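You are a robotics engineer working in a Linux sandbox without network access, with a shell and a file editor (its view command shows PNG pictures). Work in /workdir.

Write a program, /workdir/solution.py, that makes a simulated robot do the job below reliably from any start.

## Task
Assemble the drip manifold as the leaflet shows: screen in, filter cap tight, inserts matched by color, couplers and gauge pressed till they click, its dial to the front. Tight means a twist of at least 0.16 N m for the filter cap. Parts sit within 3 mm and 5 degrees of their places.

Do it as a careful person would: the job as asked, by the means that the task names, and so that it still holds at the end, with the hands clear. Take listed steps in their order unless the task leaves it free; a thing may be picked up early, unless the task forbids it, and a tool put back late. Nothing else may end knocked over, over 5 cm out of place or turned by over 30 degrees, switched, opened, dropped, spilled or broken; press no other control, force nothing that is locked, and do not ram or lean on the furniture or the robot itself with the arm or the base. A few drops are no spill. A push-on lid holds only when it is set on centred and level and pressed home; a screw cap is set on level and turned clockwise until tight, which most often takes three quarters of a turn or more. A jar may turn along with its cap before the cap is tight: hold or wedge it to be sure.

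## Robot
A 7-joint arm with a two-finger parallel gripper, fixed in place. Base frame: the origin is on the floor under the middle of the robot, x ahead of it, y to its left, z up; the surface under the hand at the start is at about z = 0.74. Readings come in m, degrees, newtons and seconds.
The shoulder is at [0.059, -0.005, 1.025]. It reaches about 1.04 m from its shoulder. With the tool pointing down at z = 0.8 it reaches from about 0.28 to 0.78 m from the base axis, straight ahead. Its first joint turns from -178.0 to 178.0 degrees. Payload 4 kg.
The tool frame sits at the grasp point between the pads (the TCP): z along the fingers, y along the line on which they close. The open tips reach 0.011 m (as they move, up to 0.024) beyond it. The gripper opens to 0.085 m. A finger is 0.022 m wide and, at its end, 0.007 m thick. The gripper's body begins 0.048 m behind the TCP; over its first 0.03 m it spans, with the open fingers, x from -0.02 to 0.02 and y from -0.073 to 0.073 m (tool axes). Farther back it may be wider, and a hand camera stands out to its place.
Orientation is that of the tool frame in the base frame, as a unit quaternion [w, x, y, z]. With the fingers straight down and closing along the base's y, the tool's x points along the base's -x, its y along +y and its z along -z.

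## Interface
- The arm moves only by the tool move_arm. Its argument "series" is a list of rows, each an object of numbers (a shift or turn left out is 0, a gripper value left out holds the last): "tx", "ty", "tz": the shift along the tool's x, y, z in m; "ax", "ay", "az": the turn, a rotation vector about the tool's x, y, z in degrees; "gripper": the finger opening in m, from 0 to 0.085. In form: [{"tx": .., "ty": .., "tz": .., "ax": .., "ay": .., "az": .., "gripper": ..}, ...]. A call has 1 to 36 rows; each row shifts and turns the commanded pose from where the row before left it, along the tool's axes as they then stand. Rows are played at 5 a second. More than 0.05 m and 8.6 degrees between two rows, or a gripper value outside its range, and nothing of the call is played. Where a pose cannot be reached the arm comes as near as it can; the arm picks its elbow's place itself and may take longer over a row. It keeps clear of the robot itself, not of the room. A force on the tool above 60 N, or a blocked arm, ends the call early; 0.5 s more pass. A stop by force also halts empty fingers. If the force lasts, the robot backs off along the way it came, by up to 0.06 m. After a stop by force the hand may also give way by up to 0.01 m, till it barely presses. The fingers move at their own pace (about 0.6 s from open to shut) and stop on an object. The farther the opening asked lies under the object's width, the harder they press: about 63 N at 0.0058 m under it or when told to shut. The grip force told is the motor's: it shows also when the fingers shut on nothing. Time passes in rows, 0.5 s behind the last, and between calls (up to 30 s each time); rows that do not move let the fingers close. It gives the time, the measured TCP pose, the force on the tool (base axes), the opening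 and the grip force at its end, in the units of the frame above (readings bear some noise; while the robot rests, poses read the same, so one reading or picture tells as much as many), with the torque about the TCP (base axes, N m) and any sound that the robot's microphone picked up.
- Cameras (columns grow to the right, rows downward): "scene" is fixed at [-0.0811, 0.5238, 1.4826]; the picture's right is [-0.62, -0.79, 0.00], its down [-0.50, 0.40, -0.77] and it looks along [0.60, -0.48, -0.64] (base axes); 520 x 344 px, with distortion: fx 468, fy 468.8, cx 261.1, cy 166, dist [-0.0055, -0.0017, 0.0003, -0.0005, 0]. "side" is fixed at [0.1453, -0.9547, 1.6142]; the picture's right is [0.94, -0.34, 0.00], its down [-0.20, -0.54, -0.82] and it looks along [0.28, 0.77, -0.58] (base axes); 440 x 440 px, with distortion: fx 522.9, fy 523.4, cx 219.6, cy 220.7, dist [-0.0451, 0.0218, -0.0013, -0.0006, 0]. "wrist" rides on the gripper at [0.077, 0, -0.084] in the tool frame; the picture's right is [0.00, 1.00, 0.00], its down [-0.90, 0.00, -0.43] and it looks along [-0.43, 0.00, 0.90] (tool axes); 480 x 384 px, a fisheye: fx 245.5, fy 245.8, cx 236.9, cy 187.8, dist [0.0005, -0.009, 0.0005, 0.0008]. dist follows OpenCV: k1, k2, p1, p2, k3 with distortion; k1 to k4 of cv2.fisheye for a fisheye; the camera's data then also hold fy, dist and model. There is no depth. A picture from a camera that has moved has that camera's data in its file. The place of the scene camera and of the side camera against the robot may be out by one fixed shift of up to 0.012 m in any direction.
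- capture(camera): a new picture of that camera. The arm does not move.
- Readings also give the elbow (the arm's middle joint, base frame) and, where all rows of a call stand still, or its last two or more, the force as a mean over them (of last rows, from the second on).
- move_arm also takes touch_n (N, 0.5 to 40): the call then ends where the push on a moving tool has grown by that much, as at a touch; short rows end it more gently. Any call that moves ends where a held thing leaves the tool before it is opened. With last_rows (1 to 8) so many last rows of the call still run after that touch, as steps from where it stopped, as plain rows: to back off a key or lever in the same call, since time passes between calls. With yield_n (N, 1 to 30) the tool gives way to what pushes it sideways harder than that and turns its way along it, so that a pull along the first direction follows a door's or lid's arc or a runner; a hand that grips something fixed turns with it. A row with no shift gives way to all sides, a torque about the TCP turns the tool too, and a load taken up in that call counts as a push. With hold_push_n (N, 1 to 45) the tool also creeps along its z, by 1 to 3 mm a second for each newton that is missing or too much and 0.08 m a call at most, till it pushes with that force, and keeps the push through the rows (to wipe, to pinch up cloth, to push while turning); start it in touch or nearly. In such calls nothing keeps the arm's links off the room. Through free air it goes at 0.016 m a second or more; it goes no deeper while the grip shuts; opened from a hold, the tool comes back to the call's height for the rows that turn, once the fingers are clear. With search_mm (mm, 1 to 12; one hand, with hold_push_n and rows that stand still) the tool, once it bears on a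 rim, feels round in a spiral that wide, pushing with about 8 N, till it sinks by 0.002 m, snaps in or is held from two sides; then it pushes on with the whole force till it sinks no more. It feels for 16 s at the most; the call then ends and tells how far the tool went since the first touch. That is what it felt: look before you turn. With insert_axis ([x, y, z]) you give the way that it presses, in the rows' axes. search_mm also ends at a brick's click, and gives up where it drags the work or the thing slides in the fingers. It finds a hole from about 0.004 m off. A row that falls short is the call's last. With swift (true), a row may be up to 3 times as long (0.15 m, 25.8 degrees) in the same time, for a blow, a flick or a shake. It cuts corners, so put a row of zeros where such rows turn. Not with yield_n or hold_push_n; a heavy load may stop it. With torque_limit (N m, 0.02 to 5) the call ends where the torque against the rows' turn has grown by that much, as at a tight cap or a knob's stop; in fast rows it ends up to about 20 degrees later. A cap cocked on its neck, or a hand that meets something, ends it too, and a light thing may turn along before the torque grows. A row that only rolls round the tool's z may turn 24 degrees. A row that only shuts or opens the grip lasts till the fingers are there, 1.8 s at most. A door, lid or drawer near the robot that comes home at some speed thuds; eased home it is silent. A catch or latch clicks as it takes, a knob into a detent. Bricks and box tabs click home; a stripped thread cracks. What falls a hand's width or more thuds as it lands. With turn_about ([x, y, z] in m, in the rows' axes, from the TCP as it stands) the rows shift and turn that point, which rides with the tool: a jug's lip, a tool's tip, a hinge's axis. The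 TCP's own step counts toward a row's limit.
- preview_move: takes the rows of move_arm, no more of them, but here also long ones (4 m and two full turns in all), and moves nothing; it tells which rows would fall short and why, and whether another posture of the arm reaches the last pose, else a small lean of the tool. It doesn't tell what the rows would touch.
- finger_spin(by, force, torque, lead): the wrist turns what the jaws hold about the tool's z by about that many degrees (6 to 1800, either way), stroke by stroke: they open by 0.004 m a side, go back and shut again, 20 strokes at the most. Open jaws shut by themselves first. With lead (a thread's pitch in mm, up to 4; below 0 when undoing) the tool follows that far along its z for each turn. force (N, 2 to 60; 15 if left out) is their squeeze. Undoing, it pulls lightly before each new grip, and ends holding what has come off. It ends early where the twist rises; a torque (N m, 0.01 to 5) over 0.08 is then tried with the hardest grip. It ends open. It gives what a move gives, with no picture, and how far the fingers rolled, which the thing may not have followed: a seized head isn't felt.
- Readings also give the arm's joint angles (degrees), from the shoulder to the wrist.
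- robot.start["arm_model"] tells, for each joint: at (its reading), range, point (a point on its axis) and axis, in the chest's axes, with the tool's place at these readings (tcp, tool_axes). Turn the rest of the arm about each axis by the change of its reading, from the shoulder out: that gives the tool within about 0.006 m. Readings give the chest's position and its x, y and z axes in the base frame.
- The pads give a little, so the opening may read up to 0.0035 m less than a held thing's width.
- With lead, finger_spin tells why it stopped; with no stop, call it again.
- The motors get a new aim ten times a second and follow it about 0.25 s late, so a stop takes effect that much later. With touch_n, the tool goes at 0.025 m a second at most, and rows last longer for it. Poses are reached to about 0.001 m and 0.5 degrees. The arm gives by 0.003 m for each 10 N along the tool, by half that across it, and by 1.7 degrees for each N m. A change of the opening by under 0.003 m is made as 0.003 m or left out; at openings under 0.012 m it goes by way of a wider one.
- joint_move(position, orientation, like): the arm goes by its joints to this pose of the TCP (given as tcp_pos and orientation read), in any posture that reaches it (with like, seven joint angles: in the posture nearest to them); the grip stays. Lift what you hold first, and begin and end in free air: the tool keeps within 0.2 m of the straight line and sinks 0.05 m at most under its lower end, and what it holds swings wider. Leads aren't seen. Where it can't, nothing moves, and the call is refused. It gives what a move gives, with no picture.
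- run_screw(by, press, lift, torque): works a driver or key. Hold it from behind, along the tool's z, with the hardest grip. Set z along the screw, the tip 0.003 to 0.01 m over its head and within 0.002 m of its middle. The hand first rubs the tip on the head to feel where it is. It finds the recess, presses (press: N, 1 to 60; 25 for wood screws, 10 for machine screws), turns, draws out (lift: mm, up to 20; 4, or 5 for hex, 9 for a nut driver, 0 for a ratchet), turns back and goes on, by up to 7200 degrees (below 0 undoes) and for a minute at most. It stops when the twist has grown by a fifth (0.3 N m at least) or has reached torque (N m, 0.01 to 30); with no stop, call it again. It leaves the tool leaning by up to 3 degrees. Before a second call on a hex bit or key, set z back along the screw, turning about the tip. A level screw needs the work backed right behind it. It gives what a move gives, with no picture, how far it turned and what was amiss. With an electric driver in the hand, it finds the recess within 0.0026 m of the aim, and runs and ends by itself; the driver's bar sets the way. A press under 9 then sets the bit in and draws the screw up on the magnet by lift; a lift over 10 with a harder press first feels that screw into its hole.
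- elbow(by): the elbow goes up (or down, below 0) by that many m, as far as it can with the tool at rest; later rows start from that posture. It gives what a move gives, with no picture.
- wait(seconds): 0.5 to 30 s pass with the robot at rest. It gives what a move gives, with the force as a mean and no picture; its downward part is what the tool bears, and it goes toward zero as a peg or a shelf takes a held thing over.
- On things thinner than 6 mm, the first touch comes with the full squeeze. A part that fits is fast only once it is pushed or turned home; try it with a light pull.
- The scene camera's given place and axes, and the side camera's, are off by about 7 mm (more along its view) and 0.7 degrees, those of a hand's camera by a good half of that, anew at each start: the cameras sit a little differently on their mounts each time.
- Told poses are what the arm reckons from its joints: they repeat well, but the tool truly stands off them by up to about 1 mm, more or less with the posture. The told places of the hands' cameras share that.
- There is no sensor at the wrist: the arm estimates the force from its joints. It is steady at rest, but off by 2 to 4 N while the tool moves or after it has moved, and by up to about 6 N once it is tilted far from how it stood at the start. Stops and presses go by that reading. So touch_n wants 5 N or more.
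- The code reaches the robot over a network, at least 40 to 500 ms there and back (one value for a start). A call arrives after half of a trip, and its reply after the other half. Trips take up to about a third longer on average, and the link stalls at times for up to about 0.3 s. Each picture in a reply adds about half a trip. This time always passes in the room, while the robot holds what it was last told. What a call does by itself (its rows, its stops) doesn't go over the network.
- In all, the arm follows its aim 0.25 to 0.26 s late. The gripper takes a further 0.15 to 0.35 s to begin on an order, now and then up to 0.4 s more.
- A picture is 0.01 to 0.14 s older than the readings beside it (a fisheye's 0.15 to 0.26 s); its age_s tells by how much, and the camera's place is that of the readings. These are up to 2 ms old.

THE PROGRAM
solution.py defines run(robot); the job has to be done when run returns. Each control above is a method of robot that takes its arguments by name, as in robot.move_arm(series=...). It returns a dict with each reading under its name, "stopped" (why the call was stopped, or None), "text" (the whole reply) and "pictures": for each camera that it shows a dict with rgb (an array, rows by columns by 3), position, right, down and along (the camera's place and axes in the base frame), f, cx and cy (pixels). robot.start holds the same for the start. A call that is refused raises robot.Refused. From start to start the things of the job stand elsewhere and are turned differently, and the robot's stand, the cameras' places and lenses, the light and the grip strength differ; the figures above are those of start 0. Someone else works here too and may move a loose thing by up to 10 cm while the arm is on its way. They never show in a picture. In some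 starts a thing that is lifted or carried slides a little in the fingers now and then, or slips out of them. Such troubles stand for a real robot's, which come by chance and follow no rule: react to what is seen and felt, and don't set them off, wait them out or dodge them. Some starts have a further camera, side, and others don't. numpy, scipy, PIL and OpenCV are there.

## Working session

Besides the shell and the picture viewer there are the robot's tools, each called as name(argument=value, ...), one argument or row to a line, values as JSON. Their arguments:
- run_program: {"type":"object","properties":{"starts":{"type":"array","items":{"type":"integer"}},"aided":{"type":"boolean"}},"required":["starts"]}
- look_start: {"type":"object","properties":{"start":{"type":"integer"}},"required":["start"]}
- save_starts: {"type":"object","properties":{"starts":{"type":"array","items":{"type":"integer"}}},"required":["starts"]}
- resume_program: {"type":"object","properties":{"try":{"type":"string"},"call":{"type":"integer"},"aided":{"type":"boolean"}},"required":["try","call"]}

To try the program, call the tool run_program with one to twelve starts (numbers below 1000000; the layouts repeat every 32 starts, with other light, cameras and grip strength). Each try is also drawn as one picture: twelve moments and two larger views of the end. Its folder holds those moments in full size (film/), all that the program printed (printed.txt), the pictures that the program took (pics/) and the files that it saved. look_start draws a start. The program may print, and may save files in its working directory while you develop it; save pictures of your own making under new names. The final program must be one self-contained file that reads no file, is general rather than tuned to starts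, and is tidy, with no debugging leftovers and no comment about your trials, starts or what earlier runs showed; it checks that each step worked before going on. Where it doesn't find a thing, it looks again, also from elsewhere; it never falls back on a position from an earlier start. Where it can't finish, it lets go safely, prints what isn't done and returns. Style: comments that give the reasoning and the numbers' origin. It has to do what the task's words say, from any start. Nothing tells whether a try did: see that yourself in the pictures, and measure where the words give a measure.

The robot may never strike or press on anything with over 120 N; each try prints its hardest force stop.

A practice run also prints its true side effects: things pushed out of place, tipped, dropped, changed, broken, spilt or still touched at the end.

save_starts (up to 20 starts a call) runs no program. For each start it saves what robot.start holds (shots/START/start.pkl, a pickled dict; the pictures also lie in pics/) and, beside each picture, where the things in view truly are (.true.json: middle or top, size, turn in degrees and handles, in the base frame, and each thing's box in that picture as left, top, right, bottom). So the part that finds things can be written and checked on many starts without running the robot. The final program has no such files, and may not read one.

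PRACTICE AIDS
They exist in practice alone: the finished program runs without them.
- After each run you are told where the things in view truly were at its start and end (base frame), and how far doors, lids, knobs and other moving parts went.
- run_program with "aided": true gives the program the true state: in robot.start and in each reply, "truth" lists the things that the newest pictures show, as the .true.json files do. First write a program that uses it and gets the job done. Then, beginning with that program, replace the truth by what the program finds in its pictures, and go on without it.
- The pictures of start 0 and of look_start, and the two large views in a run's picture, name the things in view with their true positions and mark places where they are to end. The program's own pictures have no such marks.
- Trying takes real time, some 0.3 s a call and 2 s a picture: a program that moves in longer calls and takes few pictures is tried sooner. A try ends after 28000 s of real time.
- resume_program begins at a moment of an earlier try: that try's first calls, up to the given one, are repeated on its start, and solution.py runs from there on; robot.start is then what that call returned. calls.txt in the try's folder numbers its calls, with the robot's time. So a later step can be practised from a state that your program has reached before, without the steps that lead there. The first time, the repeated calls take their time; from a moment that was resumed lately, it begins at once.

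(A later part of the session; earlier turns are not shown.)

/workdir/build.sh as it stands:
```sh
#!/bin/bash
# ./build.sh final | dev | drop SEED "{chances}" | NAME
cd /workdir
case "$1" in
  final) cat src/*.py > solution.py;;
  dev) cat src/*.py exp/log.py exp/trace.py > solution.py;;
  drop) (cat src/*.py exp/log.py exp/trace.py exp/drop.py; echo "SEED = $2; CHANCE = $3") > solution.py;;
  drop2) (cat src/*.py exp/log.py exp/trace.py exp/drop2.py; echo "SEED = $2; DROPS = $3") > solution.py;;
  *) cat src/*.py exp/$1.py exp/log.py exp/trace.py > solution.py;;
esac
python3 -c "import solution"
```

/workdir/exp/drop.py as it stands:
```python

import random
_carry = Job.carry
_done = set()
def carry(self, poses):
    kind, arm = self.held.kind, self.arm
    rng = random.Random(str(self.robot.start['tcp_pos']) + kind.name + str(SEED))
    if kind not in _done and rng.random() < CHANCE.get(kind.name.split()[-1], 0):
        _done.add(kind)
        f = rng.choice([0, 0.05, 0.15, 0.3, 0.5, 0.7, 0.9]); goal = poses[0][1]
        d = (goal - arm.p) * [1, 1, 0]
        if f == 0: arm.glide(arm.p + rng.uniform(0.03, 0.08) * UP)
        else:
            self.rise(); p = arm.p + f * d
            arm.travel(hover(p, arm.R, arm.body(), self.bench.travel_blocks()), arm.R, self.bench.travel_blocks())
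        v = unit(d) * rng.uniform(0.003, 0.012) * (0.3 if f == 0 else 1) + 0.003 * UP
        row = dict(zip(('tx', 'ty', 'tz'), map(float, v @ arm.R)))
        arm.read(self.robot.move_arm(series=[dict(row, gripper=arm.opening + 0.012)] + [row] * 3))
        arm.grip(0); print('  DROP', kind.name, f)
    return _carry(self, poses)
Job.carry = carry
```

```bash
cd /workdir; cat src/f_move.py src/g_plan.py
```

```text
# ---- Moving

TABLE = 0.74  # as told; the survey measures it
LOOSE_HEIGHT = 0.08  # no loose part stands higher; they may be moved at any time, so all travel stays above
TRAVEL_GAP = 0.015
SIGHT_GAP = 0.015  # more height over a port, so that the camera sees the part's foot clear of the port behind it
TOUCH = 8.0  # N; the force reading is off by up to 4 N in motion


class Trouble(Exception):
    """A step went otherwise than planned, and may be tried again."""


class Hopeless(Exception):
    """The job can't be finished."""


def layer(top):
    """Everything below this height, as an obstacle."""
    return Block(np.eye(3), [0, 0, top - 1], [3, 3, 1])


@functools.lru_cache(maxsize=None)
def hand_points(millimetres):
    return np.vstack(fingers(millimetres / 1000) + [HAND_BODY])


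def gaps(points, blocks):
    """The least distance from the points to each block; a thinned set will do for the far ones."""
    rough = [block.distance(points[::23]).min() for block in blocks]
    return np.array([block.distance(points).min() if gap < 0.07 else gap for block, gap in zip(blocks, rough)])


def hover(p, R, body, blocks):
    """The lowest place straight above p from where the hand can travel."""
    points, rise = body @ R.T + p, 0.0
    while rise < 0.3 and (missing := TRAVEL_GAP - gaps(points + rise * UP, blocks).min()) > 0:
        rise += max(missing, 0.004)
    return p + rise * UP


class Arm:
    """The robot's controls in the base frame, with the latest readings."""

    def __init__(self, robot):
        self.robot, self.kinematics, self.mount = robot, Kinematics(robot.start), np.zeros(6)
        self.load = np.zeros((0, 3))  # points on what the fingers hold, in the tool frame
        self.clicked = False
        self.read(robot.start)

    def read(self, reply):
        self.p, self.q = np.array(reply["tcp_pos"]), np.array(reply["joint angles"])
        self.R = Rotation.from_quat(np.roll(reply["orientation"], -1)).as_matrix()
        self.opening = min(max(reply["opening"], 0.0), 0.085)
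        self.clicked |= "snap" in str(reply.get("heard"))
        return reply

    def body(self):
        return np.vstack([hand_points(round(1000 * self.opening)), self.load])

    def view(self, picture):
        view = View(picture, self.mount)
        # The fingers' model is good to 2 mm, which is 5 px at their distance.
        view.cover([points @ view.tool.T + view.tcp for points in fingers(self.opening)], 4)
        return view

    def mask_load(self, view):
        view.cover([self.load @ view.tool.T + view.tcp] if len(self.load) else [], 4)
        return view

    def look(self):
        self.read(self.robot.wait(seconds=0.5))  # the picture is up to 0.26 s old
        return self.view(self.robot.capture(camera="wrist")["pictures"]["wrist"])

    def grip(self, opening):
        self.read(self.robot.move_arm(series=[{"gripper": float(np.clip(opening, 0, 0.085))}, {"tz": 0.0}]))

    def rows(self, way, count):
        return [dict(zip(("tx", "ty", "tz"), map(float, way @ self.R / count)))] * count

    def glide(self, p, R=None, touch=None):
        """In a straight line to this pose. Returns why it stopped early, if it did."""
        twist = rotvec(self.R.T @ (self.R if R is None else R))
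        step = 0.005 if touch else 0.025
        count = max(math.ceil(np.linalg.norm(p - self.p) / step), math.ceil(np.degrees(np.linalg.norm(twist)) / 6), 1)
        count, rows = min(count, 35), []
        for i in range(count):
            shift = (p - self.p) / count @ self.R @ cv2.Rodrigues(twist * i / count)[0]
            rows.append(dict(zip(("tx", "ty", "tz", "ax", "ay", "az"), map(float, [*shift, *np.degrees(twist / count)]))))
        guard = {"touch_n": touch} if touch else {}
        return self.read(self.robot.move_arm(series=rows + [{"tz": 0.0}], **guard))["stopped"]

    def push(self, force, way=-UP, **options):
        """Creeps this way till it pushes with the force, and eases off again."""
        axis = (way @ self.R).tolist()
        self.read(self.robot.move_arm(series=[{"tz": 0.0}] * 10, hold_push_n=min(force, 45), insert_axis=axis, **options))
        if force > 45 and not self.clicked:
            # That is the most the arm holds by itself. The rest comes from its give, 0.3 mm for each newton.
            self.read(self.robot.move_arm(series=self.rows(0.0003 * (force - 45) * way, 3) + [{"tz": 0.0}] * 3))
        self.read(self.robot.move_arm(series=[{"tz": 0.0}] * 6, hold_push_n=3, insert_axis=axis))

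    def press(self, force):
        """Bears straight down on what it touches already.

        As the joints give, an aim straight down also pushes outward with 0.3 of the force, and cocks a tall part."""
        self.push(force, unit(-UP - 0.3 * heading(bearing(self.p - self.kinematics.shoulder))))

    def slide(self, way, force):
        """Moves by this much at 12 mm a second while pressing down."""
        rows = self.rows(way, math.ceil(np.linalg.norm(way) / 0.0025)) + [{"tz": 0.0}] * 3
        self.read(self.robot.move_arm(series=rows, hold_push_n=force, insert_axis=(-UP @ self.R).tolist()))

    def rise(self, blocks):
        """Straight up till the hand is clear of the blocks."""
        if gaps(self.body() @ self.R.T + self.p, blocks).min() < TRAVEL_GAP - 0.003:
            self.glide(hover(self.p, self.R, self.body(), blocks))

    def raised(self, p, R, height):
        """The pose lifted to this height and drawn toward the shoulder until it can be reached, with its joints."""
        p, inward = np.array([p[0], p[1], height]), -heading(bearing(p - self.kinematics.shoulder))
        for shift in np.arange(0, 0.25, 0.02):
            q = self.kinematics.posture(p + shift * inward, R)
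            if q is not None:
                return p + shift * inward, R, q
        return None

    def least_gap(self, postures, blocks):
        """The hand's least distance from the blocks while the joints turn evenly from posture to posture."""
        body, least = self.body(), np.inf
        for a, b in zip(postures, postures[1:]):
            for q in np.linspace(a, b, 2 + int(np.abs(b - a).max() / 2.5)):
                p, R = self.kinematics.forward(q)[:2]
                least = min(least, gaps(body @ R.T + p, blocks).min())
        return least

    def travel(self, p, R, blocks):
        """By the joints to a pose in free air, over the lowest way that stays clear of the blocks."""
        goal = self.kinematics.posture(p, R)
        if goal is None or self.least_gap([goal, goal], blocks) < TRAVEL_GAP / 2:
            raise Trouble("a pose is out of reach")
        self.rise(blocks)
        needed = max(min(TRAVEL_GAP, *(self.least_gap([q, q], blocks) for q in (self.q, goal))) - 0.003, 0.003)
        for height in min(self.p[2], p[2]) + np.arange(0, 0.45, 0.025):
            way = [self.raised(*end, height) for end in ((self.p, self.R), (p, R)) if end[0][2] < height - 0.01]
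            way.append((p, R, goal))
            if None not in way and self.least_gap([self.q] + [q for _, _, q in way], blocks) > needed:
                break
        else:
            raise Trouble("no free way")
        for pose in way:
            self.swing(*pose)

    def swing(self, p, R, q, splits=3):
        """One move by the joints. It is refused if it bows too far from the straight line, and is then made in halves."""
        orientation = np.roll(Rotation.from_matrix(R).as_quat(), 1)
        try:
            reply = self.read(self.robot.joint_move(position=p.tolist(), orientation=orientation.tolist(), like=q.tolist()))
        except self.robot.Refused as refusal:
            if not splits:
                raise Trouble(str(refusal)) from refusal
            middle = (self.q + q) / 2
            self.swing(*self.kinematics.forward(middle)[:2], middle, splits - 1)
            return self.swing(p, R, q, splits - 1)
        if reply["stopped"]:
            raise Trouble(reply["stopped"])


# ---- Planning

class Bench:
    """What stands on the table, as far as it has been seen."""

    def __init__(self, manifold, fixtures):
        self.manifold, self.fixtures, self.table = manifold, fixtures, manifold.p[2]
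        self.parts, self.holder = [], []

    def others(self, part):
        return [other for other in self.parts if not np.allclose(other.middle, part.middle)]

    def forget(self, part):
        self.parts = self.others(part)

    def blocks(self, but=None):
        loose = [block for part in (self.others(but) if but else self.parts) for block in part.blocks()]
        return self.manifold.blocks() + self.fixtures + self.holder + loose

    def supports(self):
        return [self.manifold.plate()] + self.holder

    def travel_blocks(self):
        return self.blocks() + [layer(self.table + LOOSE_HEIGHT)]

    def plausible(self, point):
        return np.linalg.norm(point - self.manifold.p) < 0.7 and all(block.distance(point) > 0 for block in self.fixtures)

    def update(self, kinds, views):
        """Takes the loose parts from these pictures. Old finds vie with the new, weakly if they ought to have shown."""
        ranked = [(part.score, part) for part in detect(kinds, views, self)]
        ranked += [(old.score - (1 if sum(view.faces(old.middle) for view in views) >= 2 else 0.1), old) for old in self.parts]
        self.parts, wanted = [], list(kinds)
        for _, part in sorted(ranked, key=lambda entry: -entry[0]):
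            if part.kind in wanted and part.fits_between([block for other in self.parts for block in other.blocks()]):
                wanted.remove(part.kind)
                self.parts.append(part)
        # The holder, 190 by 50 by 22 mm, has the gauge 72 mm from its middle and the inserts in a row before the dial.
        held = [part for part in self.parts if part.rest is part.kind.in_holder]
        for gauge in [part for part in held if part.kind is GAUGE]:
            row = -0.03 * gauge.R[:, 1]
            row = row + sum(part.p - gauge.p for part in held if unit(row) @ unit(part.p - gauge.p + 1e-9) > 0.97)
            centre = np.array([*gauge.p[:2], self.table + 0.011]) + 0.072 * heading(bearing(row))
            self.holder = [Block(turn(UP, bearing(row)), centre, [0.097, 0.027, 0.011])]

    def port_poses(self, kind, x):
        """The axes, foot and cost for a part in its port. A small part may be let go 7 mm deep, to slide in by itself.

        A gauge that can't be set in with its dial to the front is turned later, which is a detour."""
        foot = self.manifold.point(x, 0, max(kind.seat, kind.mouth - 0.007) if kind.width < 0.02 else kind.seat)
        return [(self.manifold.R @ turn(UP, yaw), foot, 6 if yaw and kind is GAUGE else 0) for yaw in range(0, 360, 15)]

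    def table_poses(self, kind, rest):
        """The same on the freest spot in front of the manifold. A part lies along it, so the wrist can lean either way."""
        spots = [self.manifold.point(x, y, rest.height) for x in np.arange(-0.14, 0.15, 0.02) for y in (-0.11, -0.125, -0.14)]
        spot = max(spots, key=lambda spot: min(min(block.distance(spot) for block in self.blocks()), 0.075)
                   - 0.03 * np.linalg.norm(spot - self.manifold.p))
        turns = [self.manifold.R @ turn(UP, yaw) @ rest.R @ turn(UP, spin)
                 for yaw in ((90, -90) if rest.turns else [0]) for spin in ([0] if kind is GAUGE else range(0, 360, 15))]
        return [(R, spot - R[:, 2] * kind.length / 2, 0) for R in turns]


class Grasp:
    """A part's axes and foot in the tool frame, its width between the pads, and the opening that they come with."""

    def __init__(self, kind, R, p, width, opening):
        self.kind, self.R, self.p, self.width, self.opening = kind, R, p, width, opening
        self.lean = math.degrees(math.acos(np.clip(-R[2, 2], -1, 1)))

    def suits(self, opening):
        """The opening may read 3.5 mm under a held thing's width."""
        return -0.004 < opening - self.width < 0.003

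    def points(self):
        return self.kind.shape.skin @ self.R.T + self.p

    def tool(self, R, p):
        """The TCP and the tool's axes that give the part the axes R and the foot p."""
        return p - R @ self.R.T @ self.p, R @ self.R.T

    def moved(self, x):
        """Shifted by x[:3] and turned by the rotation vector x[3:] about the spot where the pads bear."""
        axis, R = self.R[:, 2], cv2.Rodrigues(np.array(x[3:], float))[0]
        pivot = self.p + axis * (axis @ ((fingertip(self.width) - 0.009) * UP - self.p))
        return Grasp(self.kind, R @ self.R, pivot + x[:3] + R @ (self.p - pivot), self.width, self.opening)


# Where a part may bear on the pads: across them and back from their tips (m), and what that costs against a deep,
# central hold. A leaning hand needs the pads' corners for thin parts, or the tips would meet the table.
PADS = [(0, 0.009, 0), (0, 0.006, 0.4), (0.005, 0.005, 1), (-0.005, 0.005, 1), (0.007, 0.003, 2), (-0.007, 0.003, 2)]
PLAYS = [(0.016, 0), (0.008, 2.5)]  # how much wider than a part the fingers come, and the cost of less room for error


def slant_cost(R):
    """Grows as the tool leaves the vertical, and faster as its jaws leave the level."""
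    tilt, roll = math.degrees(math.acos(np.clip(-R[2, 2], -1, 1))), math.degrees(math.asin(min(abs(R[2, 1]), 1)))
    return (tilt / 32) ** 2 + (roll / 12) ** 2 if tilt < 63 and roll < 31 else np.inf


def ways_to_hold(kind, leans):
    """The part's axes in the tool frame, where on its axis the pads bear, its width there, and what speaks against it."""
    for side in range(0, 360, 90 if kind is GAUGE else 15):
        # The jaws close across the part's axis. The gauge is taken by its rim, and by its faces only if need be.
        width, cost = (0.02, 6) if kind is GAUGE and side % 180 == 0 else (kind.width, 0)
        for lean, (rank, hold) in itertools.product(leans, enumerate(kind.holds)):
            # A part that is set in at a slant has to be gripped anew before it is pressed or turned.
            yield hand(side, lean).T, hold, width, cost + 3 * rank + (1.5 if lean else 0)
        if kind.reversible:  # its flat ends serve to lift it away from a wall
            yield turn(X, 90) @ turn(UP, side), kind.length / 2, kind.length, 3


class Planner:
    """Chooses how to hold a part, so that the hand can come straight down both where it is and where it goes."""

    def __init__(self, kinematics, bench):
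        self.kinematics, self.bench = kinematics, bench

    def pose_cost(self, p, R, blocks, grasp=None, laden=False):
        """How crowded and how awkward a pose is with this grasp, or with shut fingers; inf where it can't be taken."""
        body = np.vstack([hand_points(round(1000 * opening)) for opening in ((grasp.width, grasp.opening) if grasp else [0])])
        points = body @ R.T + p
        if (self.kinematics.stretch(p + 0.03 * UP, R) > MOST_STRETCH or points[:, 2].min() < self.bench.table + 0.0015
                or (room := gaps(points, blocks)).min() < 0.0015):
            return np.inf
        # The hand also has to get there from the height at which it travels, with or without the part. 4 mm are to spare.
        top = hover(p, R, np.vstack([body, grasp.points()]) if laden else body, blocks + [layer(self.bench.table + LOOSE_HEIGHT)])
        top = top + max(SIGHT_GAP * laden + 0.004, p[2] + 0.04 - top[2]) * UP
        high = self.kinematics.posture(top, R)
        if high is None or (low := self.kinematics.posture(p, R)) is None or np.abs(high - low).max() > 45:
            return np.inf
        crowding = np.sum((np.maximum(0.012 - room, 0) / 0.005) ** 2)
        strain = (max(self.kinematics.stretch(top, R) - 0.955, 0) / 0.015) ** 2
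        return crowding + strain + (low[6] / 200) ** 2 + (low[4] / 80) ** 2 + abs(low[2]) / 80

    def best_place(self, grasp, poses):
        """The cost and the best one of these poses for a part that is held so."""
        best, blocks = (np.inf, None), self.bench.blocks()
        options = [(slant_cost(grasp.tool(R, p)[1]) + extra, R, p) for R, p, extra in poses]
        for cost, R, p in sorted(options, key=lambda option: option[0]):
            if cost < best[0]:
                cost += self.pose_cost(*grasp.tool(R, p), blocks, grasp, laden=True)
                best = min(best, (cost, (R, p)), key=lambda option: option[0])
        return best

    def best_grasp(self, part, poses=None):
        """The best reading of the part and grasp to take it to one of these poses, or None. Without poses: a straight hold."""
        kind, options = part.kind, []
        for reading in part.readings():
            for R, hold, width, cost in ways_to_hold(kind, range(-180, 180, 10) if poses else [0]):
                cost += slant_cost(reading.R @ R.T)
                for (across, bite, shallow), (play, tight) in itertools.product(PADS, PLAYS) if cost < np.inf else ():
                    foot = np.array([across, 0, fingertip(width) - bite]) - hold * R[:, 2]
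                    options.append((cost + shallow + tight, reading, Grasp(kind, R, foot, width, min(width + play, 0.085))))
        least, best, places, blocks = np.inf, None, {}, self.bench.blocks(but=part)
        for cost, reading, grasp in sorted(options, key=lambda option: option[0]):
            # Grasps that differ only by a turn of a round part about its axis have the same cost where it goes.
            key = tuple(np.r_[grasp.R.ravel() if kind is GAUGE else grasp.R[:, 2], grasp.p, grasp.opening].round(4))
            if cost + places.get(key, 0) >= least:
                continue
            p, R = grasp.tool(reading.R, reading.p)
            cost += self.pose_cost(p, R, blocks, grasp, laden=bool(poses))
            opened = hand_points(round(1000 * grasp.opening)) @ R.T + p
            if cost >= least or any(gaps(opened + dz * UP, part.blocks()).min() < 0.002 for dz in (0, 0.01, 0.02)):
                continue
            if key not in places:
                places[key] = self.best_place(grasp, poses)[0] if poses else 0
            if cost + places[key] < least:
                least, best = cost + places[key], (reading, grasp)
        return best

    def best_nudge(self, part):
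        """For a part that can't be gripped: a pose for the shut fingertips, their stroke, and whether they are on top of it."""
        bench, skin = self.bench, part.skin()
        blocks = bench.blocks(but=part)
        top = np.array([*(part.p + part.kind.holds[-1] * part.R[:, 2])[:2], skin[:, 2].max()])
        low = np.array([*top[:2], max(skin[:, 2].min(), bench.table) + 0.004])

        def room(way):
            return min(gaps(skin + way, blocks).min(), 0.04)

        # The way runs into nothing, and ends with more room and, if that can be had, nearer to the front of the manifold.
        walls = [bearing(box.R[:, 0]) + quarter for box in bench.supports() for quarter in range(0, 360, 90)]
        ways = [length * heading(degrees) for degrees in [*range(0, 360, 20), *walls] for length in (0.03, 0.06)]
        ways = [way for way in ways if min(room(share * way) for share in (0.25, 0.5, 0.75, 1)) > min(room(0), 0) - 0.002]
        ways.sort(key=lambda way: 0.5 * np.linalg.norm(top + way - bench.manifold.point(0, -0.12, 0)) - room(way))
        options = []
        for on_top, (rank, way) in itertools.product((False, True), enumerate(ways[:10])):
            # A shove from behind is surer than a pull by friction. It starts 5 mm off; the tips measure 22 by 14 mm.
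            ahead = unit(way)
            spot = top if on_top else low - ahead * (((low - skin) @ ahead).max() + 0.016)
            for side, lean, share in itertools.product(range(0, 360, 45), (0, -20, 20, -40, 40), (0, -0.5, 0.5, -1, 1)):
                R, aside = hand(bearing(way) + side, lean), share * (0.005 if on_top and side % 180 != 90 else 0.009)
                # A leaning hand bears with the tips' lower edge.
                p = spot + aside * np.cross(UP, ahead) - R @ [0.011 * np.sign(lean), 0, fingertip(0)]
                cost = abs(lean) / 10 + 100 * abs(aside) + 0.1 * rank + 1.5 * on_top
                options.append((cost, p, R, way if on_top else way + 0.005 * ahead, on_top))
        for _, p, R, stroke, on_top in sorted(options, key=lambda option: option[0]):
            if (self.pose_cost(p, R, blocks if on_top else blocks + part.blocks()) < np.inf
                    and all(self.pose_cost(p + share * stroke, R, blocks) < np.inf for share in (0.33, 0.67, 1))):
                return p, R, stroke, on_top
        return None
```

```bash
cd /workdir; cat src/h_job.py
```

```text
# ---- The job

ATTEMPTS = 10  # for one step; a slip or a moved part costs one or two
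CAP_TORQUE = 0.26  # N m; 0.16 is asked for, and the wrist's twist is only an estimate
CAP_PITCH = 3.0  # mm a turn
# Places to look from, in the manifold's frame: the TCP, the camera's bearing and the hand's lean.
HIGH_VIEWS = [(-0.2, -0.03, 0.32, 180, -10), (0.3, -0.03, 0.32, 0, -10)]
# Opposite bearings and leans tell the camera's shift on its mount from a shift of the manifold.
LOW_VIEWS = [(0.33, 0, 0.17, 0, -10), (0.12, 0, 0.16, 0, 20), (-0.08, 0, 0.16, 0, -20), (-0.2, 0, 0.17, 0, -10),
             (0.03, -0.02, 0.17, 90, 0), (-0.25, 0, 0.17, 180, -10), (-0.1, 0, 0.16, 180, 20), (0.08, 0, 0.16, 180, -20),
             (0.28, 0, 0.17, 180, -10)]


class Job:
    def __init__(self, robot):
        self.robot, self.arm = robot, Arm(robot)
        self.bench = self.planner = self.held = None
        self.steps = []  # what is left to do: a kind of part and its port
        self.last_seen = {}  # where each kind of part went missing
        self.tried = []  # where the hand has gone for the part of the present step

    # Looking

    def look_from(self, p, R, blocks):
        """A picture from this pose or the nearest one within reach, in a list; empty if the hand can't get there."""
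        pose = self.arm.raised(p, R, p[2])
        if pose is None:
            return []
        try:
            self.arm.travel(*pose[:2], blocks)
        except Trouble:
            return []
        return [self.arm.mask_load(self.arm.look())]

    def tour(self, manifold, places, blocks):
        return [view for x, y, z, side, lean in places
                for view in self.look_from(manifold.point(x, y, z), hand(manifold.yaw + side, lean), blocks)]

    def find_manifold(self, blocks):
        """The manifold and a picture from above it. The first pictures give hints; else the hand looks all round."""
        first = [self.arm.view(p) if camera == "wrist" else View(p) for camera, p in self.robot.start["pictures"].items()]
        hints = [guess.p for guess in (rough_manifold(view, TABLE) for view in first) if guess]
        hints += [0.55 * heading(degrees) + TABLE * UP for degrees in (0, 40, 80, -40, -80)]
        self.arm.grip(0.085)
        for _ in range(len(hints) + 4):
            if not hints:
                break
            place = hints.pop(0)
            for view in self.look_from(place - 0.06 * heading(bearing(place)) + 0.32 * UP, hand(bearing(place), -15), blocks):
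                guess = rough_manifold(view, TABLE)
                if guess and np.linalg.norm(guess.p - place) > 0.1:
                    hints.insert(0, guess.p)
                elif guess:
                    manifold, _, agree = calibrate(guess, [view], self.arm.mount, (12, 8, 5, 3, 2))
                    if agree > 0.45:
                        return manifold, view
        raise Trouble("the manifold was not found")

    def survey(self):
        """Finds the manifold, the things round it and the parts, and calibrates the hand camera on the way."""
        unknown = [layer(TABLE + 0.28)]  # the leaflet, the tallest thing, is 0.265 m high
        manifold, view = self.find_manifold(unknown)
        views = [view] + self.tour(manifold, HIGH_VIEWS, unknown)
        views += self.tour(manifold, LOW_VIEWS, find_leaflet(views, manifold) + [layer(TABLE + 0.1)])
        manifold, self.arm.mount, agree = calibrate(manifold, views, self.arm.mount, (10, 6, 4, 3, 2, 2))
        if agree < 0.4:
            raise Trouble("the pictures of the manifold don't agree")
        self.bench = Bench(manifold, find_leaflet(views, manifold) + find_hose(views, manifold))
        self.planner = Planner(self.arm.kinematics, self.bench)
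        self.steps = ([(SCREEN, FILTER_X), (CAP, FILTER_X)] + [(INSERTS[c], x) for c, x in zip(manifold.colours, OUTLETS_X)]
                      + [(COUPLER, x) for x in OUTLETS_X] + [(GAUGE, GAUGE_X)])
        self.bench.update([kind for kind, _ in self.steps], views)

    def find(self, kind):
        """A loose part of this kind, the nearest first. One that is missing is looked for, as it may lie in the way."""
        manifold, kinds = self.bench.manifold, [kind for kind, _ in self.steps]
        x, y, _ = (self.last_seen.get(kind, manifold.p) - manifold.p) @ manifold.R
        # Round where it went missing; then along the table, nearest first, in front of the manifold and behind it.
        tours = [[(x, min(y, 0.05), 0.2, side, -10) for side in (0, 90, 180)]]
        tours += [[(along, -0.12, 0.2, 0, -10), (along, 0.04, 0.2, 90, 0), (along, -0.04, 0.2, 180, -10)]
                  for along in sorted(np.arange(-0.45, 0.5, 0.15), key=lambda along: abs(along - x))]
        while len(known := [part for part in self.bench.parts if part.kind is kind]) < kinds.count(kind) and tours:
            self.arm.grip(0.085)
            self.bench.update(kinds, self.tour(manifold, tours.pop(0), self.bench.travel_blocks()))
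        if not known:
            raise Hopeless(f"the {kind.name} was not found")
        return min(known, key=lambda part: np.linalg.norm(part.p[:2]))

    def confirm(self, part):
        """The part as a new picture shows it. Someone may have moved it."""
        self.bench.forget(part)
        self.last_seen[part.kind] = part.middle
        seen = refine(part, [self.arm.look()], (8, 5, 3, 2, 2), up=0.002 if part.rest is part.kind.in_port else 0.0005)
        # An empty spot scores next to nothing. A part that is half hidden scores too low to be placed by this picture.
        if seen.score < 0.15:
            raise Trouble(f"the {part.kind.name} is not where it was")
        self.bench.parts.append(seen if seen.score > 0.3 else part)
        return self.bench.parts[-1]

    def relocate(self):
        """Finds the manifold anew, as it isn't fixed to the table either."""
        old, table = self.bench.manifold, self.bench.table
        places = [(0.1, 0, 0.27, 0, -10), (0, 0, 0.27, 90, 0), (-0.05, 0, 0.27, 180, -10)]
        views = self.tour(old, places, self.bench.fixtures + [layer(table + 0.13)])
        guesses = [old] + [old.at(guess.p, guess.yaw) for guess in (rough_manifold(view, table) for view in views) if guess]
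        fits = [calibrate(guess, views, self.arm.mount, (12, 8, 5, 3, 2, 2), doubt=0.01) for guess in guesses if views]
        manifold, _, agree = max(fits, key=lambda fit: fit[2], default=(None, None, 0))
        if agree > 0.35:
            self.bench.manifold = manifold

    def inspect(self, kind, x):
        """The part that sits in this port, at the height and turn that a picture from the side shows, or None."""
        self.arm.grip(0.085)
        # Never along the manifold, where the next port could be taken for the part. The dial is seen from the front.
        sides, pictures = [270, 320, 220, 90, 40] if kind is GAUGE else [90, 40, 140, 320, 220], 0
        while sides and pictures < 3:
            manifold = self.bench.manifold
            guesses = [Part(kind, kind.in_port, manifold.point(x, 0, height + kind.length / 2), manifold.yaw + yaw)
                       for height in np.arange(kind.home, kind.mouth, 0.006)
                       for yaw in range(0, 360, 20 if kind is GAUGE else 360)]
            blocks = self.bench.travel_blocks() + guesses[-1].blocks()
            for view in self.tour(manifold, [(x, 0, kind.mouth + kind.length + 0.015, sides.pop(0), 20)], blocks):
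                pictures += 1
                bare = copy.copy(view)
                bare.cover([kind.in_port.shape.skin @ part.R.T + part.p for part in guesses], 4)
                shift = port_shift(manifold, x, bare)
                if shift is None:
                    self.relocate()
                    continue
                likely = sorted((part.moved(*shift) for part in guesses), key=lambda part: -part.match(view))[:6]
                # The shadow under a part can pass for its foot, so a fit that has it stand out wins a near tie.
                seen = max((refine(part, [view], (5, 3, 2, 2), across=0.0003, up=0.004) for part in likely),
                           key=lambda part: part.score + 0.15 * (part.p[2] > self.bench.table + kind.home + 0.004))
                if seen.score > 0.4:
                    return seen.moved(*-shift)
        return None

    # Handling

    def rise(self):
        self.arm.rise(self.bench.travel_blocks())

    def hold(self, grasp):
        self.held, self.arm.load = grasp, grasp.points() if grasp else np.zeros((0, 3))

    def check_hold(self):
        """The fingers shut if the part has slipped out. One that hangs askew is kept till it can be put down."""
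        held, width = self.held, self.arm.opening
        if not held.suits(width):
            self.hold(Grasp(held.kind, held.R, held.p, width, min(width + 0.016, 0.085)) if width > 0.003 else None)
            self.last_seen[held.kind] = self.arm.p
            raise Trouble(f"the {held.kind.name} is not in the fingers as it should be")

    def take(self, part, grasp):
        """Comes down on the part with open fingers and closes them. It is looked at from above and again from close by."""
        arm = self.arm
        arm.grip(grasp.opening)
        p, R = grasp.tool(part.R, part.p)
        arm.travel(hover(p, R, arm.body(), self.bench.travel_blocks()), R, self.bench.travel_blocks())
        part = self.confirm(part)
        p, R = grasp.tool(part.R, part.p)
        arm.glide(np.array([*p[:2], arm.p[2]]), R)
        if arm.glide(p, R, TOUCH) and arm.p[2] > p[2] + 0.003:
            self.bench.forget(part)
            raise Trouble(f"the hand met something on its way to the {part.kind.name}")
        part = self.confirm(part)
        p, R = grasp.tool(part.R, part.p)
        if np.linalg.norm(p - arm.p) > 0.001:
            arm.glide(p, R, TOUCH)
        arm.grip(0)
        self.bench.forget(part)
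        if not grasp.suits(arm.opening):
            arm.grip(grasp.opening)
            raise Trouble(f"the fingers missed the {part.kind.name}")
        # The jaws centre the part and square it; along the pads it stays where it was seen.
        foot = (part.p - arm.p) @ arm.R
        self.hold(grasp.moved(np.r_[(foot - grasp.p) * [1, 0, 1], 0, 0, 0]))

    def look_in_hand(self):
        """Follows a slide of the part in the fingers. Returns the picture with the part masked."""
        view, grasp = self.arm.look(), self.held
        self.check_hold()

        def sights(x):
            moved = grasp.moved(x)
            return [(grasp.kind.shape, view, view.tool @ moved.R, view.tcp + view.tool @ moved.p)]

        # A part can pivot between the pads, and the gauge can also roll on its rim.
        spin = np.hypot([0.01, 0.04, 0.01], 0.05 * grasp.R[:, 1] * (grasp.kind is GAUGE))
        x, _ = fit_edges(sights, np.zeros(6), [0.001, 0.0005, 0.002, *spin], (8, 5, 3, 2, 2))
        self.hold(grasp.moved(x))
        return self.arm.mask_load(view)

    def carry(self, poses):
        """Lifts the held part and brings it over the best of these poses, which is returned."""
        pose = self.planner.best_place(self.held, poses)[1]
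        if pose is None:
            raise Trouble(f"there is no way to set the {self.held.kind.name} down")
        self.rise()
        self.check_hold()
        p, R = self.held.tool(*pose)
        blocks = self.bench.travel_blocks()
        try:
            self.arm.travel(hover(p, R, self.arm.body(), blocks) + SIGHT_GAP * UP, R, blocks)
        finally:
            self.check_hold()
        return pose

    def lower(self, R, foot):
        """Brings the held part straight down to this pose, till it is felt. Returns how far its foot stays above."""
        p, tool = self.held.tool(R, foot)
        self.arm.glide(np.array([*p[:2], self.arm.p[2]]), tool)
        self.arm.glide(p - 0.003 * UP, tool, TOUCH)
        self.check_hold()
        return self.arm.p[2] - p[2]

    def let_go(self):
        kind, arm = self.held.kind, self.arm
        foot, R = arm.p + arm.R @ self.held.p, arm.R @ self.held.R
        arm.grip(self.held.opening)
        self.hold(None)
        arm.rise(self.bench.travel_blocks() + [solid.block(R, foot) for solid in kind.shape.solids])

    def set_down(self, rests):
        """Puts the held part on the table in front of the manifold, to be found and taken anew."""
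        kind = self.held.kind
        poses = [pose for rest in rests for pose in self.bench.table_poses(kind, rest)]
        R, foot = self.carry(poses)
        self.lower(R, foot)
        self.let_go()
        self.last_seen[kind] = foot

    def free_hand(self):
        """After a trouble: what is still held goes on the table, at worst right below, and the hand gets clear."""
        try:
            if self.held:
                self.set_down(self.held.kind.rests)
        except (Trouble, self.robot.Refused) as trouble:
            print(f"  {trouble}")
        if self.held:
            self.arm.glide(np.array([*self.arm.p[:2], self.bench.table]), touch=TOUCH)
            self.let_go()
        self.rise()

    def nudge(self, part):
        """Moves a part along the table with the shut fingertips."""
        arm, blocks, plan = self.arm, self.bench.travel_blocks(), self.planner.best_nudge(part)
        if plan is None:
            self.bench.forget(part)
            raise Trouble(f"the {part.kind.name} can't be reached")
        p, R, stroke, on_top = plan
        arm.grip(0.085)
        arm.travel(hover(p, R, arm.body(), blocks), R, blocks)
        seen = self.confirm(part)
        self.bench.forget(seen)
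        p = p + seen.middle - part.middle
        arm.grip(0)
        if on_top:
            arm.glide(p - 0.005 * UP, R, TOUCH)
            arm.slide(stroke, 8)
        elif not arm.glide(p, R, TOUCH):
            arm.glide(p + stroke, R, TOUCH)
        self.rise()

    def shift(self, part):
        """Moves a part that can't be taken to its port from where it is: it is laid down nearer by, or else nudged."""
        for rest in part.kind.stages:
            if plan := self.planner.best_grasp(part, self.bench.table_poses(part.kind, rest)):
                self.take(*plan)
                return self.set_down([rest])
        return self.nudge(part)

    def fetch(self, kind, x):
        """Ends holding a part in a way that suits the port."""
        for _ in range(4):
            part = self.find(kind)
            misses = sum(np.linalg.norm(part.middle - spot) < 0.01 for spot in self.tried)
            self.tried.append(part.middle)
            # After two failures on one spot, it probably doesn't lie quite as it seems to.
            if misses % 3 == 2 and part.rest is not kind.in_holder:
                self.nudge(part)
            elif plan := self.planner.best_grasp(part, self.bench.port_poses(kind, x)):
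                return self.take(*plan)
            else:
                self.shift(part)
        raise Trouble(f"the {kind.name} can't be gripped to suit its port")

    def seat(self, x):
        """Sets the held part into its port, by sight and then by feel. If both fail, the manifold may have moved."""
        kind = self.held.kind
        for _ in range(3):
            R, foot = self.carry(self.bench.port_poses(kind, x))
            self.arm.clicked = False
            shift = port_shift(self.bench.manifold, x, self.look_in_hand())
            if shift is not None:
                short = self.lower(R, foot + shift)
                if short > 0.003:
                    self.arm.push(10, search_mm=5)
                    self.check_hold()
                    short = self.arm.p[2] - self.held.tool(R, foot + shift)[0][2]
                # A part that has sunk below its seat is beside the port.
                if self.bench.table + kind.seat - foot[2] - 0.0045 < short < 0.004:
                    return
            self.relocate()
        raise Trouble(f"the {kind.name} won't go into its port")

    def unscrew(self):
        """Till the fingers end shut on the cap, which means that it has come off."""
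        for _ in range(3):
            self.arm.read(self.robot.finger_spin(by=-720, force=40, lead=-CAP_PITCH))
            if self.arm.opening < CAP.width + 0.003:
                break
        self.check_hold()

    def screw_tight(self):
        """The thread has three turns. Returns whether the twist rose to the torque."""
        for _ in range(3):
            reply = self.arm.read(self.robot.finger_spin(by=720, force=20, torque=CAP_TORQUE, lead=CAP_PITCH))
            if "torque" in (reply["stopped"] or ""):
                return True
        return False

    def press_on_top(self, top):
        """With the shut fingertips, for a fit that takes more force than the pads' friction can pass on."""
        arm, touching = self.arm, top + fingertip(0) * UP
        arm.glide(touching + 0.012 * UP)
        arm.grip(0)
        felt = arm.glide(touching - 0.008 * UP, touch=TOUCH)
        for force in (32, 44, 53):  # a push fit takes up to 45 N, and the reading may be 4 N out
            if felt and not arm.clicked:
                arm.press(force)
        arm.glide(touching + 0.02 * UP)

    def fasten(self):
        """Turns or presses the held part home and lets it go. Returns whether it was felt or heard to be fast."""
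        arm, kind = self.arm, self.held.kind
        top = arm.p + arm.R @ (self.held.p + kind.length * self.held.R[:, 2])
        if kind is CAP:
            fast = self.screw_tight()
        elif kind.seat == kind.home:
            arm.push(12)
            fast = True
        else:
            arm.press(20)
            fast = arm.clicked
        self.let_go()
        if not fast and kind is not CAP:
            self.press_on_top(top)
            fast = arm.clicked
        return fast

    def sits_right(self, part, height):
        """Within 2.5 mm of this height over the table and 4 degrees of the manifold's bearing (3 and 5 are allowed)."""
        return part.p[2] < self.bench.table + height + 0.0025 and abs(wrap(part.yaw - self.bench.manifold.yaw)) < 4

    def attempt(self, kind, x, placed, anew):
        """One go at a step. A part that is `placed` in its port is gripped straight and, if need be, set in `anew`."""
        if placed:
            plan = self.planner.best_grasp(placed)
            if plan is None:
                raise Trouble(f"the {kind.name} can't be gripped in its port")
            self.bench.parts.append(placed)
            self.take(*plan)
            if anew and kind is CAP:
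                self.unscrew()
        else:
            self.fetch(kind, x)
        if anew:
            self.seat(x)
        if self.held.lean < 5:
            return self.fasten()
        self.let_go()
        return True if kind.seat == kind.home else None

    def install(self, kind, x):
        """Goes on till a picture shows the part at home, and it was felt or heard to be fast."""
        placed, anew, self.tried = None, True, []
        for _ in range(ATTEMPTS):
            fast = None
            try:
                fast = self.attempt(kind, x, placed, anew)
            except (Trouble, self.robot.Refused) as trouble:
                print(f"  {trouble}")
                self.free_hand()
            placed = self.inspect(kind, x)
            if placed and fast and self.sits_right(placed, kind.home):
                return
            # Only a part that sits well and has yet to be fastened stays in.
            anew = not (placed and fast is None and self.sits_right(placed, kind.seat))
        raise Hopeless(f"the {kind.name} could not be fitted")

    def do(self):
        for _ in range(3):
            try:
                self.survey()
                break
            except Trouble as trouble:
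                print(f"  {trouble}")
        else:
            raise Hopeless("the bench could not be made out")
        while self.steps:
            kind, x = self.steps[0]
            self.install(kind, x)
            self.bench.manifold.add(*self.steps.pop(0))
            print(f"{kind.name} fitted")

    def withdraw(self):
        """Ends with empty fingers, 0.2 m over the table."""
        if self.bench:
            self.free_hand()
            self.arm.rise([layer(self.bench.table + 0.2)])


def run(robot):
    job = Job(robot)
    try:
        job.do()
    except (Hopeless, Trouble, robot.Refused) as trouble:
        print(f"Stopped, as {trouble}. Not done: {', '.join(kind.name for kind, _ in job.steps) or 'the whole job'}.")
    finally:
        job.withdraw()
```

```bash
cd /workdir; ./build.sh dev; nproc; (timeout 560 python3 t_survey2.py 0 > /tmp/s0.txt 2>&1 &) ; timeout 560 python3 t_survey2.py 1 > /tmp/s1.txt 2>&1; sleep 5; tail -n 20 /tmp/s0.txt /tmp/s1.txt
```

```text
2
==> /tmp/s0.txt <==
026 47 9 min score 0.63 []
026 41 9 min score 0.53 []
023 49 9 min score 0.63 []
023 38 9 min score 0.53 []
023 35 9 min score 0.67 []
022 8 9 min score 0.62 []
022 14 9 min score 0.58 []
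021 5 9 min score 0.56 []
021 17 9 min score 0.63 []
015 4 9 min score 0.49 []
015 13 9 min score 0.53 []
015 10 9 min score 0.60 []

==> /tmp/s1.txt <==
026 44 9 min score 0.57 []
026 36 9 min score 0.55 []
023 42 9 min score 0.61 []
023 37 9 min score 0.57 []
023 34 9 min score 0.60 []
022 7 9 min score 0.61 []
022 11 9 min score 0.62 []
021 3 9 min score 0.61 []
015 9 9 min score 0.59 []
015 16 9 min score 0.62 []
015 12 9 min score 0.55 []
014 2 skip
013 18 9 min score 0.61 []
```

```bash
cd /workdir; ./build.sh drop2 7 "dict(screen=1,cap=1,insert=1,coupler=2,gauge=1)"; cat exp/drop2.py
```

```text
import random
_carry = Job.carry
_count = {}
def carry(self, poses):
    kind, arm = self.held.kind, self.arm
    n = _count.get(kind, 0)
    rng = random.Random(str(self.robot.start['tcp_pos']) + kind.name + str(SEED) + str(n))
    if n < DROPS.get(kind.name.split()[-1], 0) and poses[0][1][2] > self.bench.table + 0.028:
        _count[kind] = n + 1
        f = rng.choice([0, 0, 0.05, 0.15, 0.3, 0.5]); goal = poses[0][1]
        d = (goal - arm.p) * [1, 1, 0]
        if f == 0: arm.glide(arm.p + rng.uniform(0.04, 0.09) * UP)
        else:
            self.rise(); p = arm.p + f * d
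            arm.travel(hover(p, arm.R, arm.body(), self.bench.travel_blocks()), arm.R, self.bench.travel_blocks())
        v = unit(d) * rng.uniform(0.003, 0.012) * (0.3 if f == 0 else 1) + 0.003 * UP
        row = dict(zip(('tx', 'ty', 'tz'), map(float, v @ arm.R)))
        arm.read(self.robot.move_arm(series=[dict(row, gripper=min(arm.opening + 0.012, 0.085))] + [row] * 3))
        arm.grip(0); print('  DROP', kind.name, f)
    return _carry(self, poses)
Job.carry = carry
_survey = Job.survey
def survey(self):
    _survey(self)
    self.steps.sort(key=lambda step: step[0].name.split()[-1] not in DROPS)
Job.survey = survey
_install = Job.install
def install(self, kind, x):
    if kind.name.split()[-1] not in DROPS: raise Hopeless('test over')
    _install(self, kind, x)
Job.install = install
```

run_program(
  starts=[44,47],
  aided=true,
)

```text
start 44: the program ran to its end; ended at 1699 s after 708 calls; force stops 0; side effects: none; picture: runs/027_start44/film.png
truly, at the start (base frame, m): filter screen middle [0.414, 0.293, 0.775], turned -118.0 degrees; red flow insert middle [0.558, -0.136, 0.761], turned -87.0 degrees; green flow insert middle [0.466, -0.141, 0.761], turned -87.0 degrees; blue flow insert middle [0.512, -0.138, 0.761], turned -87.0 degrees; filter cap middle [0.521, 0.468, 0.762], turned -66.0 degrees; pressure gauge middle [0.61, -0.134, 0.781], turned -87.0 degrees; hose coupler middle [0.41, -0.138, 0.768], turned -88.0 degrees; hose coupler middle [0.522, -0.252, 0.756], turned 73.0 degrees; hose coupler middle [0.621, -0.267, 0.768], turned -106.0 degrees; parts holder middle [0.538, -0.137, 0.751], turned -87.0 degrees
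truly, at the end (base frame, m): filter screen middle [0.54, 0.266, 0.807], turned -64.0 degrees; red flow insert middle [0.54, 0.11, 0.816], turned 49.0 degrees; green flow insert middle [0.54, 0.045, 0.816], turned -76.0 degrees; blue flow insert middle [0.54, -0.02, 0.816], turned 75.0 degrees; filter cap middle [0.539, 0.265, 0.826], turned -99.0 degrees; pressure gauge middle [0.539, 0.185, 0.828], turned -88.0 degrees; hose coupler middle [0.54, 0.11, 0.826], turned -3.0 degrees; hose coupler middle [0.54, 0.045, 0.826], turned 180.0 degrees; hose coupler middle [0.54, -0.02, 0.826], turned -134.0 degrees; drip manifold middle [0.54, 0.14, 0.779], turned -90.0 degrees; leaflet middle [0.815, 0.055, 0.873], turned -93.0 degrees; parts holder middle [0.538, -0.137, 0.751], turned -87.0 degrees
DROP filter screen 0|DROP filter cap 0.3|DROP red insert 0.3|DROP green insert 0.5|DROP blue insert 0.15|DROP hose coupler 0.15|DROP hose coupler 0.15|DROP pressure gauge 0.5|the pressure gauge is not where it was|the pressure gauge is not where it was 9 fitted
calls 709 pics 139 cpu 185

start 47: the program ran to its end; ended at 1981 s after 826 calls; force stops 0; side effects: none; picture: runs/027_start47/film.png
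truly, at the start (base frame, m): filter screen middle [0.525, 0.397, 0.775], turned -18.0 degrees; red flow insert middle [0.705, -0.124, 0.761], turned -94.0 degrees; green flow insert middle [0.613, -0.117, 0.761], turned -94.0 degrees; blue flow insert middle [0.659, -0.121, 0.761], turned -94.0 degrees; filter cap middle [0.671, 0.412, 0.762], turned -86.0 degrees; pressure gauge middle [0.757, -0.128, 0.781], turned -94.0 degrees; hose coupler middle [0.587, -0.224, 0.768], turned -61.0 degrees; hose coupler middle [0.67, -0.233, 0.756], turned 24.0 degrees; hose coupler middle [0.738, -0.198, 0.768], turned -65.0 degrees
truly, at the end (base frame, m): filter screen middle [0.64, 0.265, 0.807], turned 105.0 degrees; red flow insert middle [0.64, 0.11, 0.816], turned 151.0 degrees; green flow insert middle [0.64, 0.045, 0.816], turned 34.0 degrees; blue flow insert middle [0.64, -0.02, 0.816], turned 126.0 degrees; filter cap middle [0.64, 0.265, 0.826], turned -111.0 degrees; pressure gauge middle [0.64, 0.185, 0.828], turned -89.0 degrees; hose coupler middle [0.64, 0.11, 0.826], turned -85.0 degrees; hose coupler middle [0.64, 0.045, 0.826], turned 178.0 degrees; hose coupler middle [0.64, -0.02, 0.826], turned 55.0 degrees; drip manifold middle [0.64, 0.14, 0.779], turned -90.0 degrees; leaflet middle [0.924, -0.003, 0.873], turned -83.0 degrees; parts holder middle [0.683, -0.129, 0.751], turned -91.0 degrees
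DROP filter screen 0|DROP filter cap 0|DROP red insert 0.05|DROP green insert 0.15|DROP blue insert 0.3|DROP hose coupler 0.5|a pose is out of reach|DROP pressure gauge 0 9 fitted
calls 827 pics 160 cpu 267
```

```bash
cd /workdir; grep -n -i "nudge\|shift" runs/027_start4*/trace.txt | head -20; echo; grep -n "DROP\|out of reach\|not where" -A3 runs/027_start47/trace.txt | cut -c1-220 | head -80
```

```text
runs/027_start44/trace.txt:16:    [85] look_in_hand shift [-0.   0.1 -0.4] rot [-0.  -0.7 -0.1] agree 0.60 t60 r0 vs truth [ 0.1 -0.7 -1.5] tilt 0 yaw -68.0
runs/027_start44/trace.txt:37:    [143] look_in_hand shift [-0.1  0.3 -0.8] rot [ 0.2 -0.3  0. ] agree 0.99 t0 r0 vs truth [ 0.4 -0.6  0.9] tilt 0 yaw -101.0
runs/027_start44/trace.txt:56:      nudge ('t0 r0', array([-3.2, -3.8, 31.1]), array([-46. ,  38.6,   0. ]), True)
runs/027_start44/trace.txt:59:    [196] nudge 
runs/027_start44/trace.txt:64:    [223] look_in_hand shift [-0.1  0.4 -0.3] rot [-0.1 -0.2  0.1] agree 0.70 t40L r0 vs truth [-0.3 -0.2  0.6] tilt 2 yaw 45.0
runs/027_start44/trace.txt:85:    [281] look_in_hand shift [ 0.1 -0.3  0.7] rot [ 0.2 -0.4 -0.1] agree 0.68 t30L r0 vs truth [-0.2 -0.5  0.5] tilt 178 yaw -76.0
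runs/027_start44/trace.txt:105:    [340] look_in_hand shift [ 0.1 -0.2  0.8] rot [ 0.1 -0.3 -0.2] agree 1.00 t60L r0 vs truth [-0.1 -0.1  0.7] tilt 178 yaw 75.0
runs/027_start44/trace.txt:137:    [437] look_in_hand shift [-0.2  0.2  0.1] rot [ 0.  -0.5 -0. ] agree 0.82 t30L r-0 vs truth [-0.  -0.3 -0.2] tilt 0 yaw -3.0
runs/027_start44/trace.txt:156:    [480] look_in_hand shift [-0.1  0.2  1.2] rot [ 0.1 -0.3 -0.1] agree 0.79 t60L r0 vs truth [-0.4  1.7  0.1] tilt 0 yaw 179.0
runs/027_start44/trace.txt:176:    [528] look_in_hand shift [-0.7  0.2  0.1] rot [0.3 0.  0. ] agree 0.94 t0 r-0 vs truth [-0.5  0.1 -0.1] tilt 0 yaw -135.0
runs/027_start44/trace.txt:198:      nudge ('t0 r0', array([ 3.2, 14.1, 34.3]), array([30., 52.,  0.]), True)
runs/027_start44/trace.txt:201:    [587] nudge 
runs/027_start44/trace.txt:206:    [613] look_in_hand shift [-0.4  0.3 -0.5] rot [-0.5 -0.2  0.8] agree 0.94 t50 r0 vs truth [-0.8  0.6 -0.5] tilt 2 yaw 179.0
runs/027_start44/trace.txt:216:    [641] look_in_hand shift [ 0.  -0.1 -0.1] rot [ 1.1 -2.2 -0.2] agree 0.65 t0 r-0 vs truth [-1.7 -0.4  0. ] tilt 2 yaw 92.0
runs/027_start44/trace.txt:238:    [691] look_in_hand shift [-0.1  0.2 -0.4] rot [-1.   1.  -0.1] agree 0.72 t0 r0 vs truth [-0.3  0.3  0.1] tilt 1 yaw -90.0
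runs/027_start47/trace.txt:16:    [87] look_in_hand shift [ 1.7 -0.   1.9] rot [ 0.   0.5 -0.1] agree 0.88 t60L r0 vs truth [ 0.5 -2.2 -0.6] tilt 179 yaw 105.0
runs/027_start47/trace.txt:42:    [181] look_in_hand shift [-0.7 -0.2  0.6] rot [-0.   0.4 -0. ] agree 0.83 t50 r-0 vs truth [ 0.9 -0.3  0.3] tilt 2 yaw -113.0
runs/027_start47/trace.txt:75:    [290] look_in_hand shift [-0.1  0.2 -0.3] rot [-0.1 -0.   0.1] agree 0.92 t30L r0 vs truth [-0.3 -1.  -0.7] tilt 1 yaw 153.0
runs/027_start47/trace.txt:92:      nudge ('t0 r0', array([ 0.4,  5. , 31.1]), array([-59.8,   4.6,   0. ]), True)
runs/027_start47/trace.txt:95:    [340] nudge 

6:  DROP filter screen 0
7-  the filter screen is not in the fingers as it should be
8-      port [-0.   0.1  0.2] agree 0.61
9-      port [0.1 0.4 0.4] agree 0.54
--
26:  DROP filter cap 0
27-  the filter cap is not in the fingers as it should be
28-      port [ 0.2 -0.   0.2] agree 0.59
29-      port [ 0.2 -0.1  0.2] agree 0.57
--
59:  DROP red insert 0.05
60-  the red insert is not in the fingers as it should be
61-      port [-0.   0.2  0.1] agree 0.57
62-      port [ 0.1  0.1 -0.1] agree 0.52
--
85:  DROP green insert 0.15
86-  the green insert is not in the fingers as it should be
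87-      port [ 0.2 -0.   0. ] agree 0.56
88-      port [ 0.2 -0.  -0. ] agree 0.58
--
111:  DROP blue insert 0.3
112-  the blue insert is not in the fingers as it should be
113-      port [ 0.2  0.  -0.2] agree 0.54
114-      port [ 0.3 -0.3  0. ] agree 0.56
--
140:  DROP hose coupler 0.5
141-  the hose coupler is not in the fingers as it should be
142-      port [-0.1 -0.1 -0.3] agree 0.61
143-      port [ 0.2 -0.1 -0. ] agree 0.63
--
150:  a pose is out of reach
151-    [521] lower short -0.4 xy [ 0.6 -0.6] F [-0.4, -1.2, 0.7]
152-    [523] set_down 
153-      port [ 0.   0.1 -0.3] agree 0.60
--
222:  DROP pressure gauge 0
223-  the pressure gauge is not in the fingers as it should be
224-      port [0.1 0.3 0.1] agree 0.67
225-      port [-0.1  0.1 -0. ] agree 0.66
```

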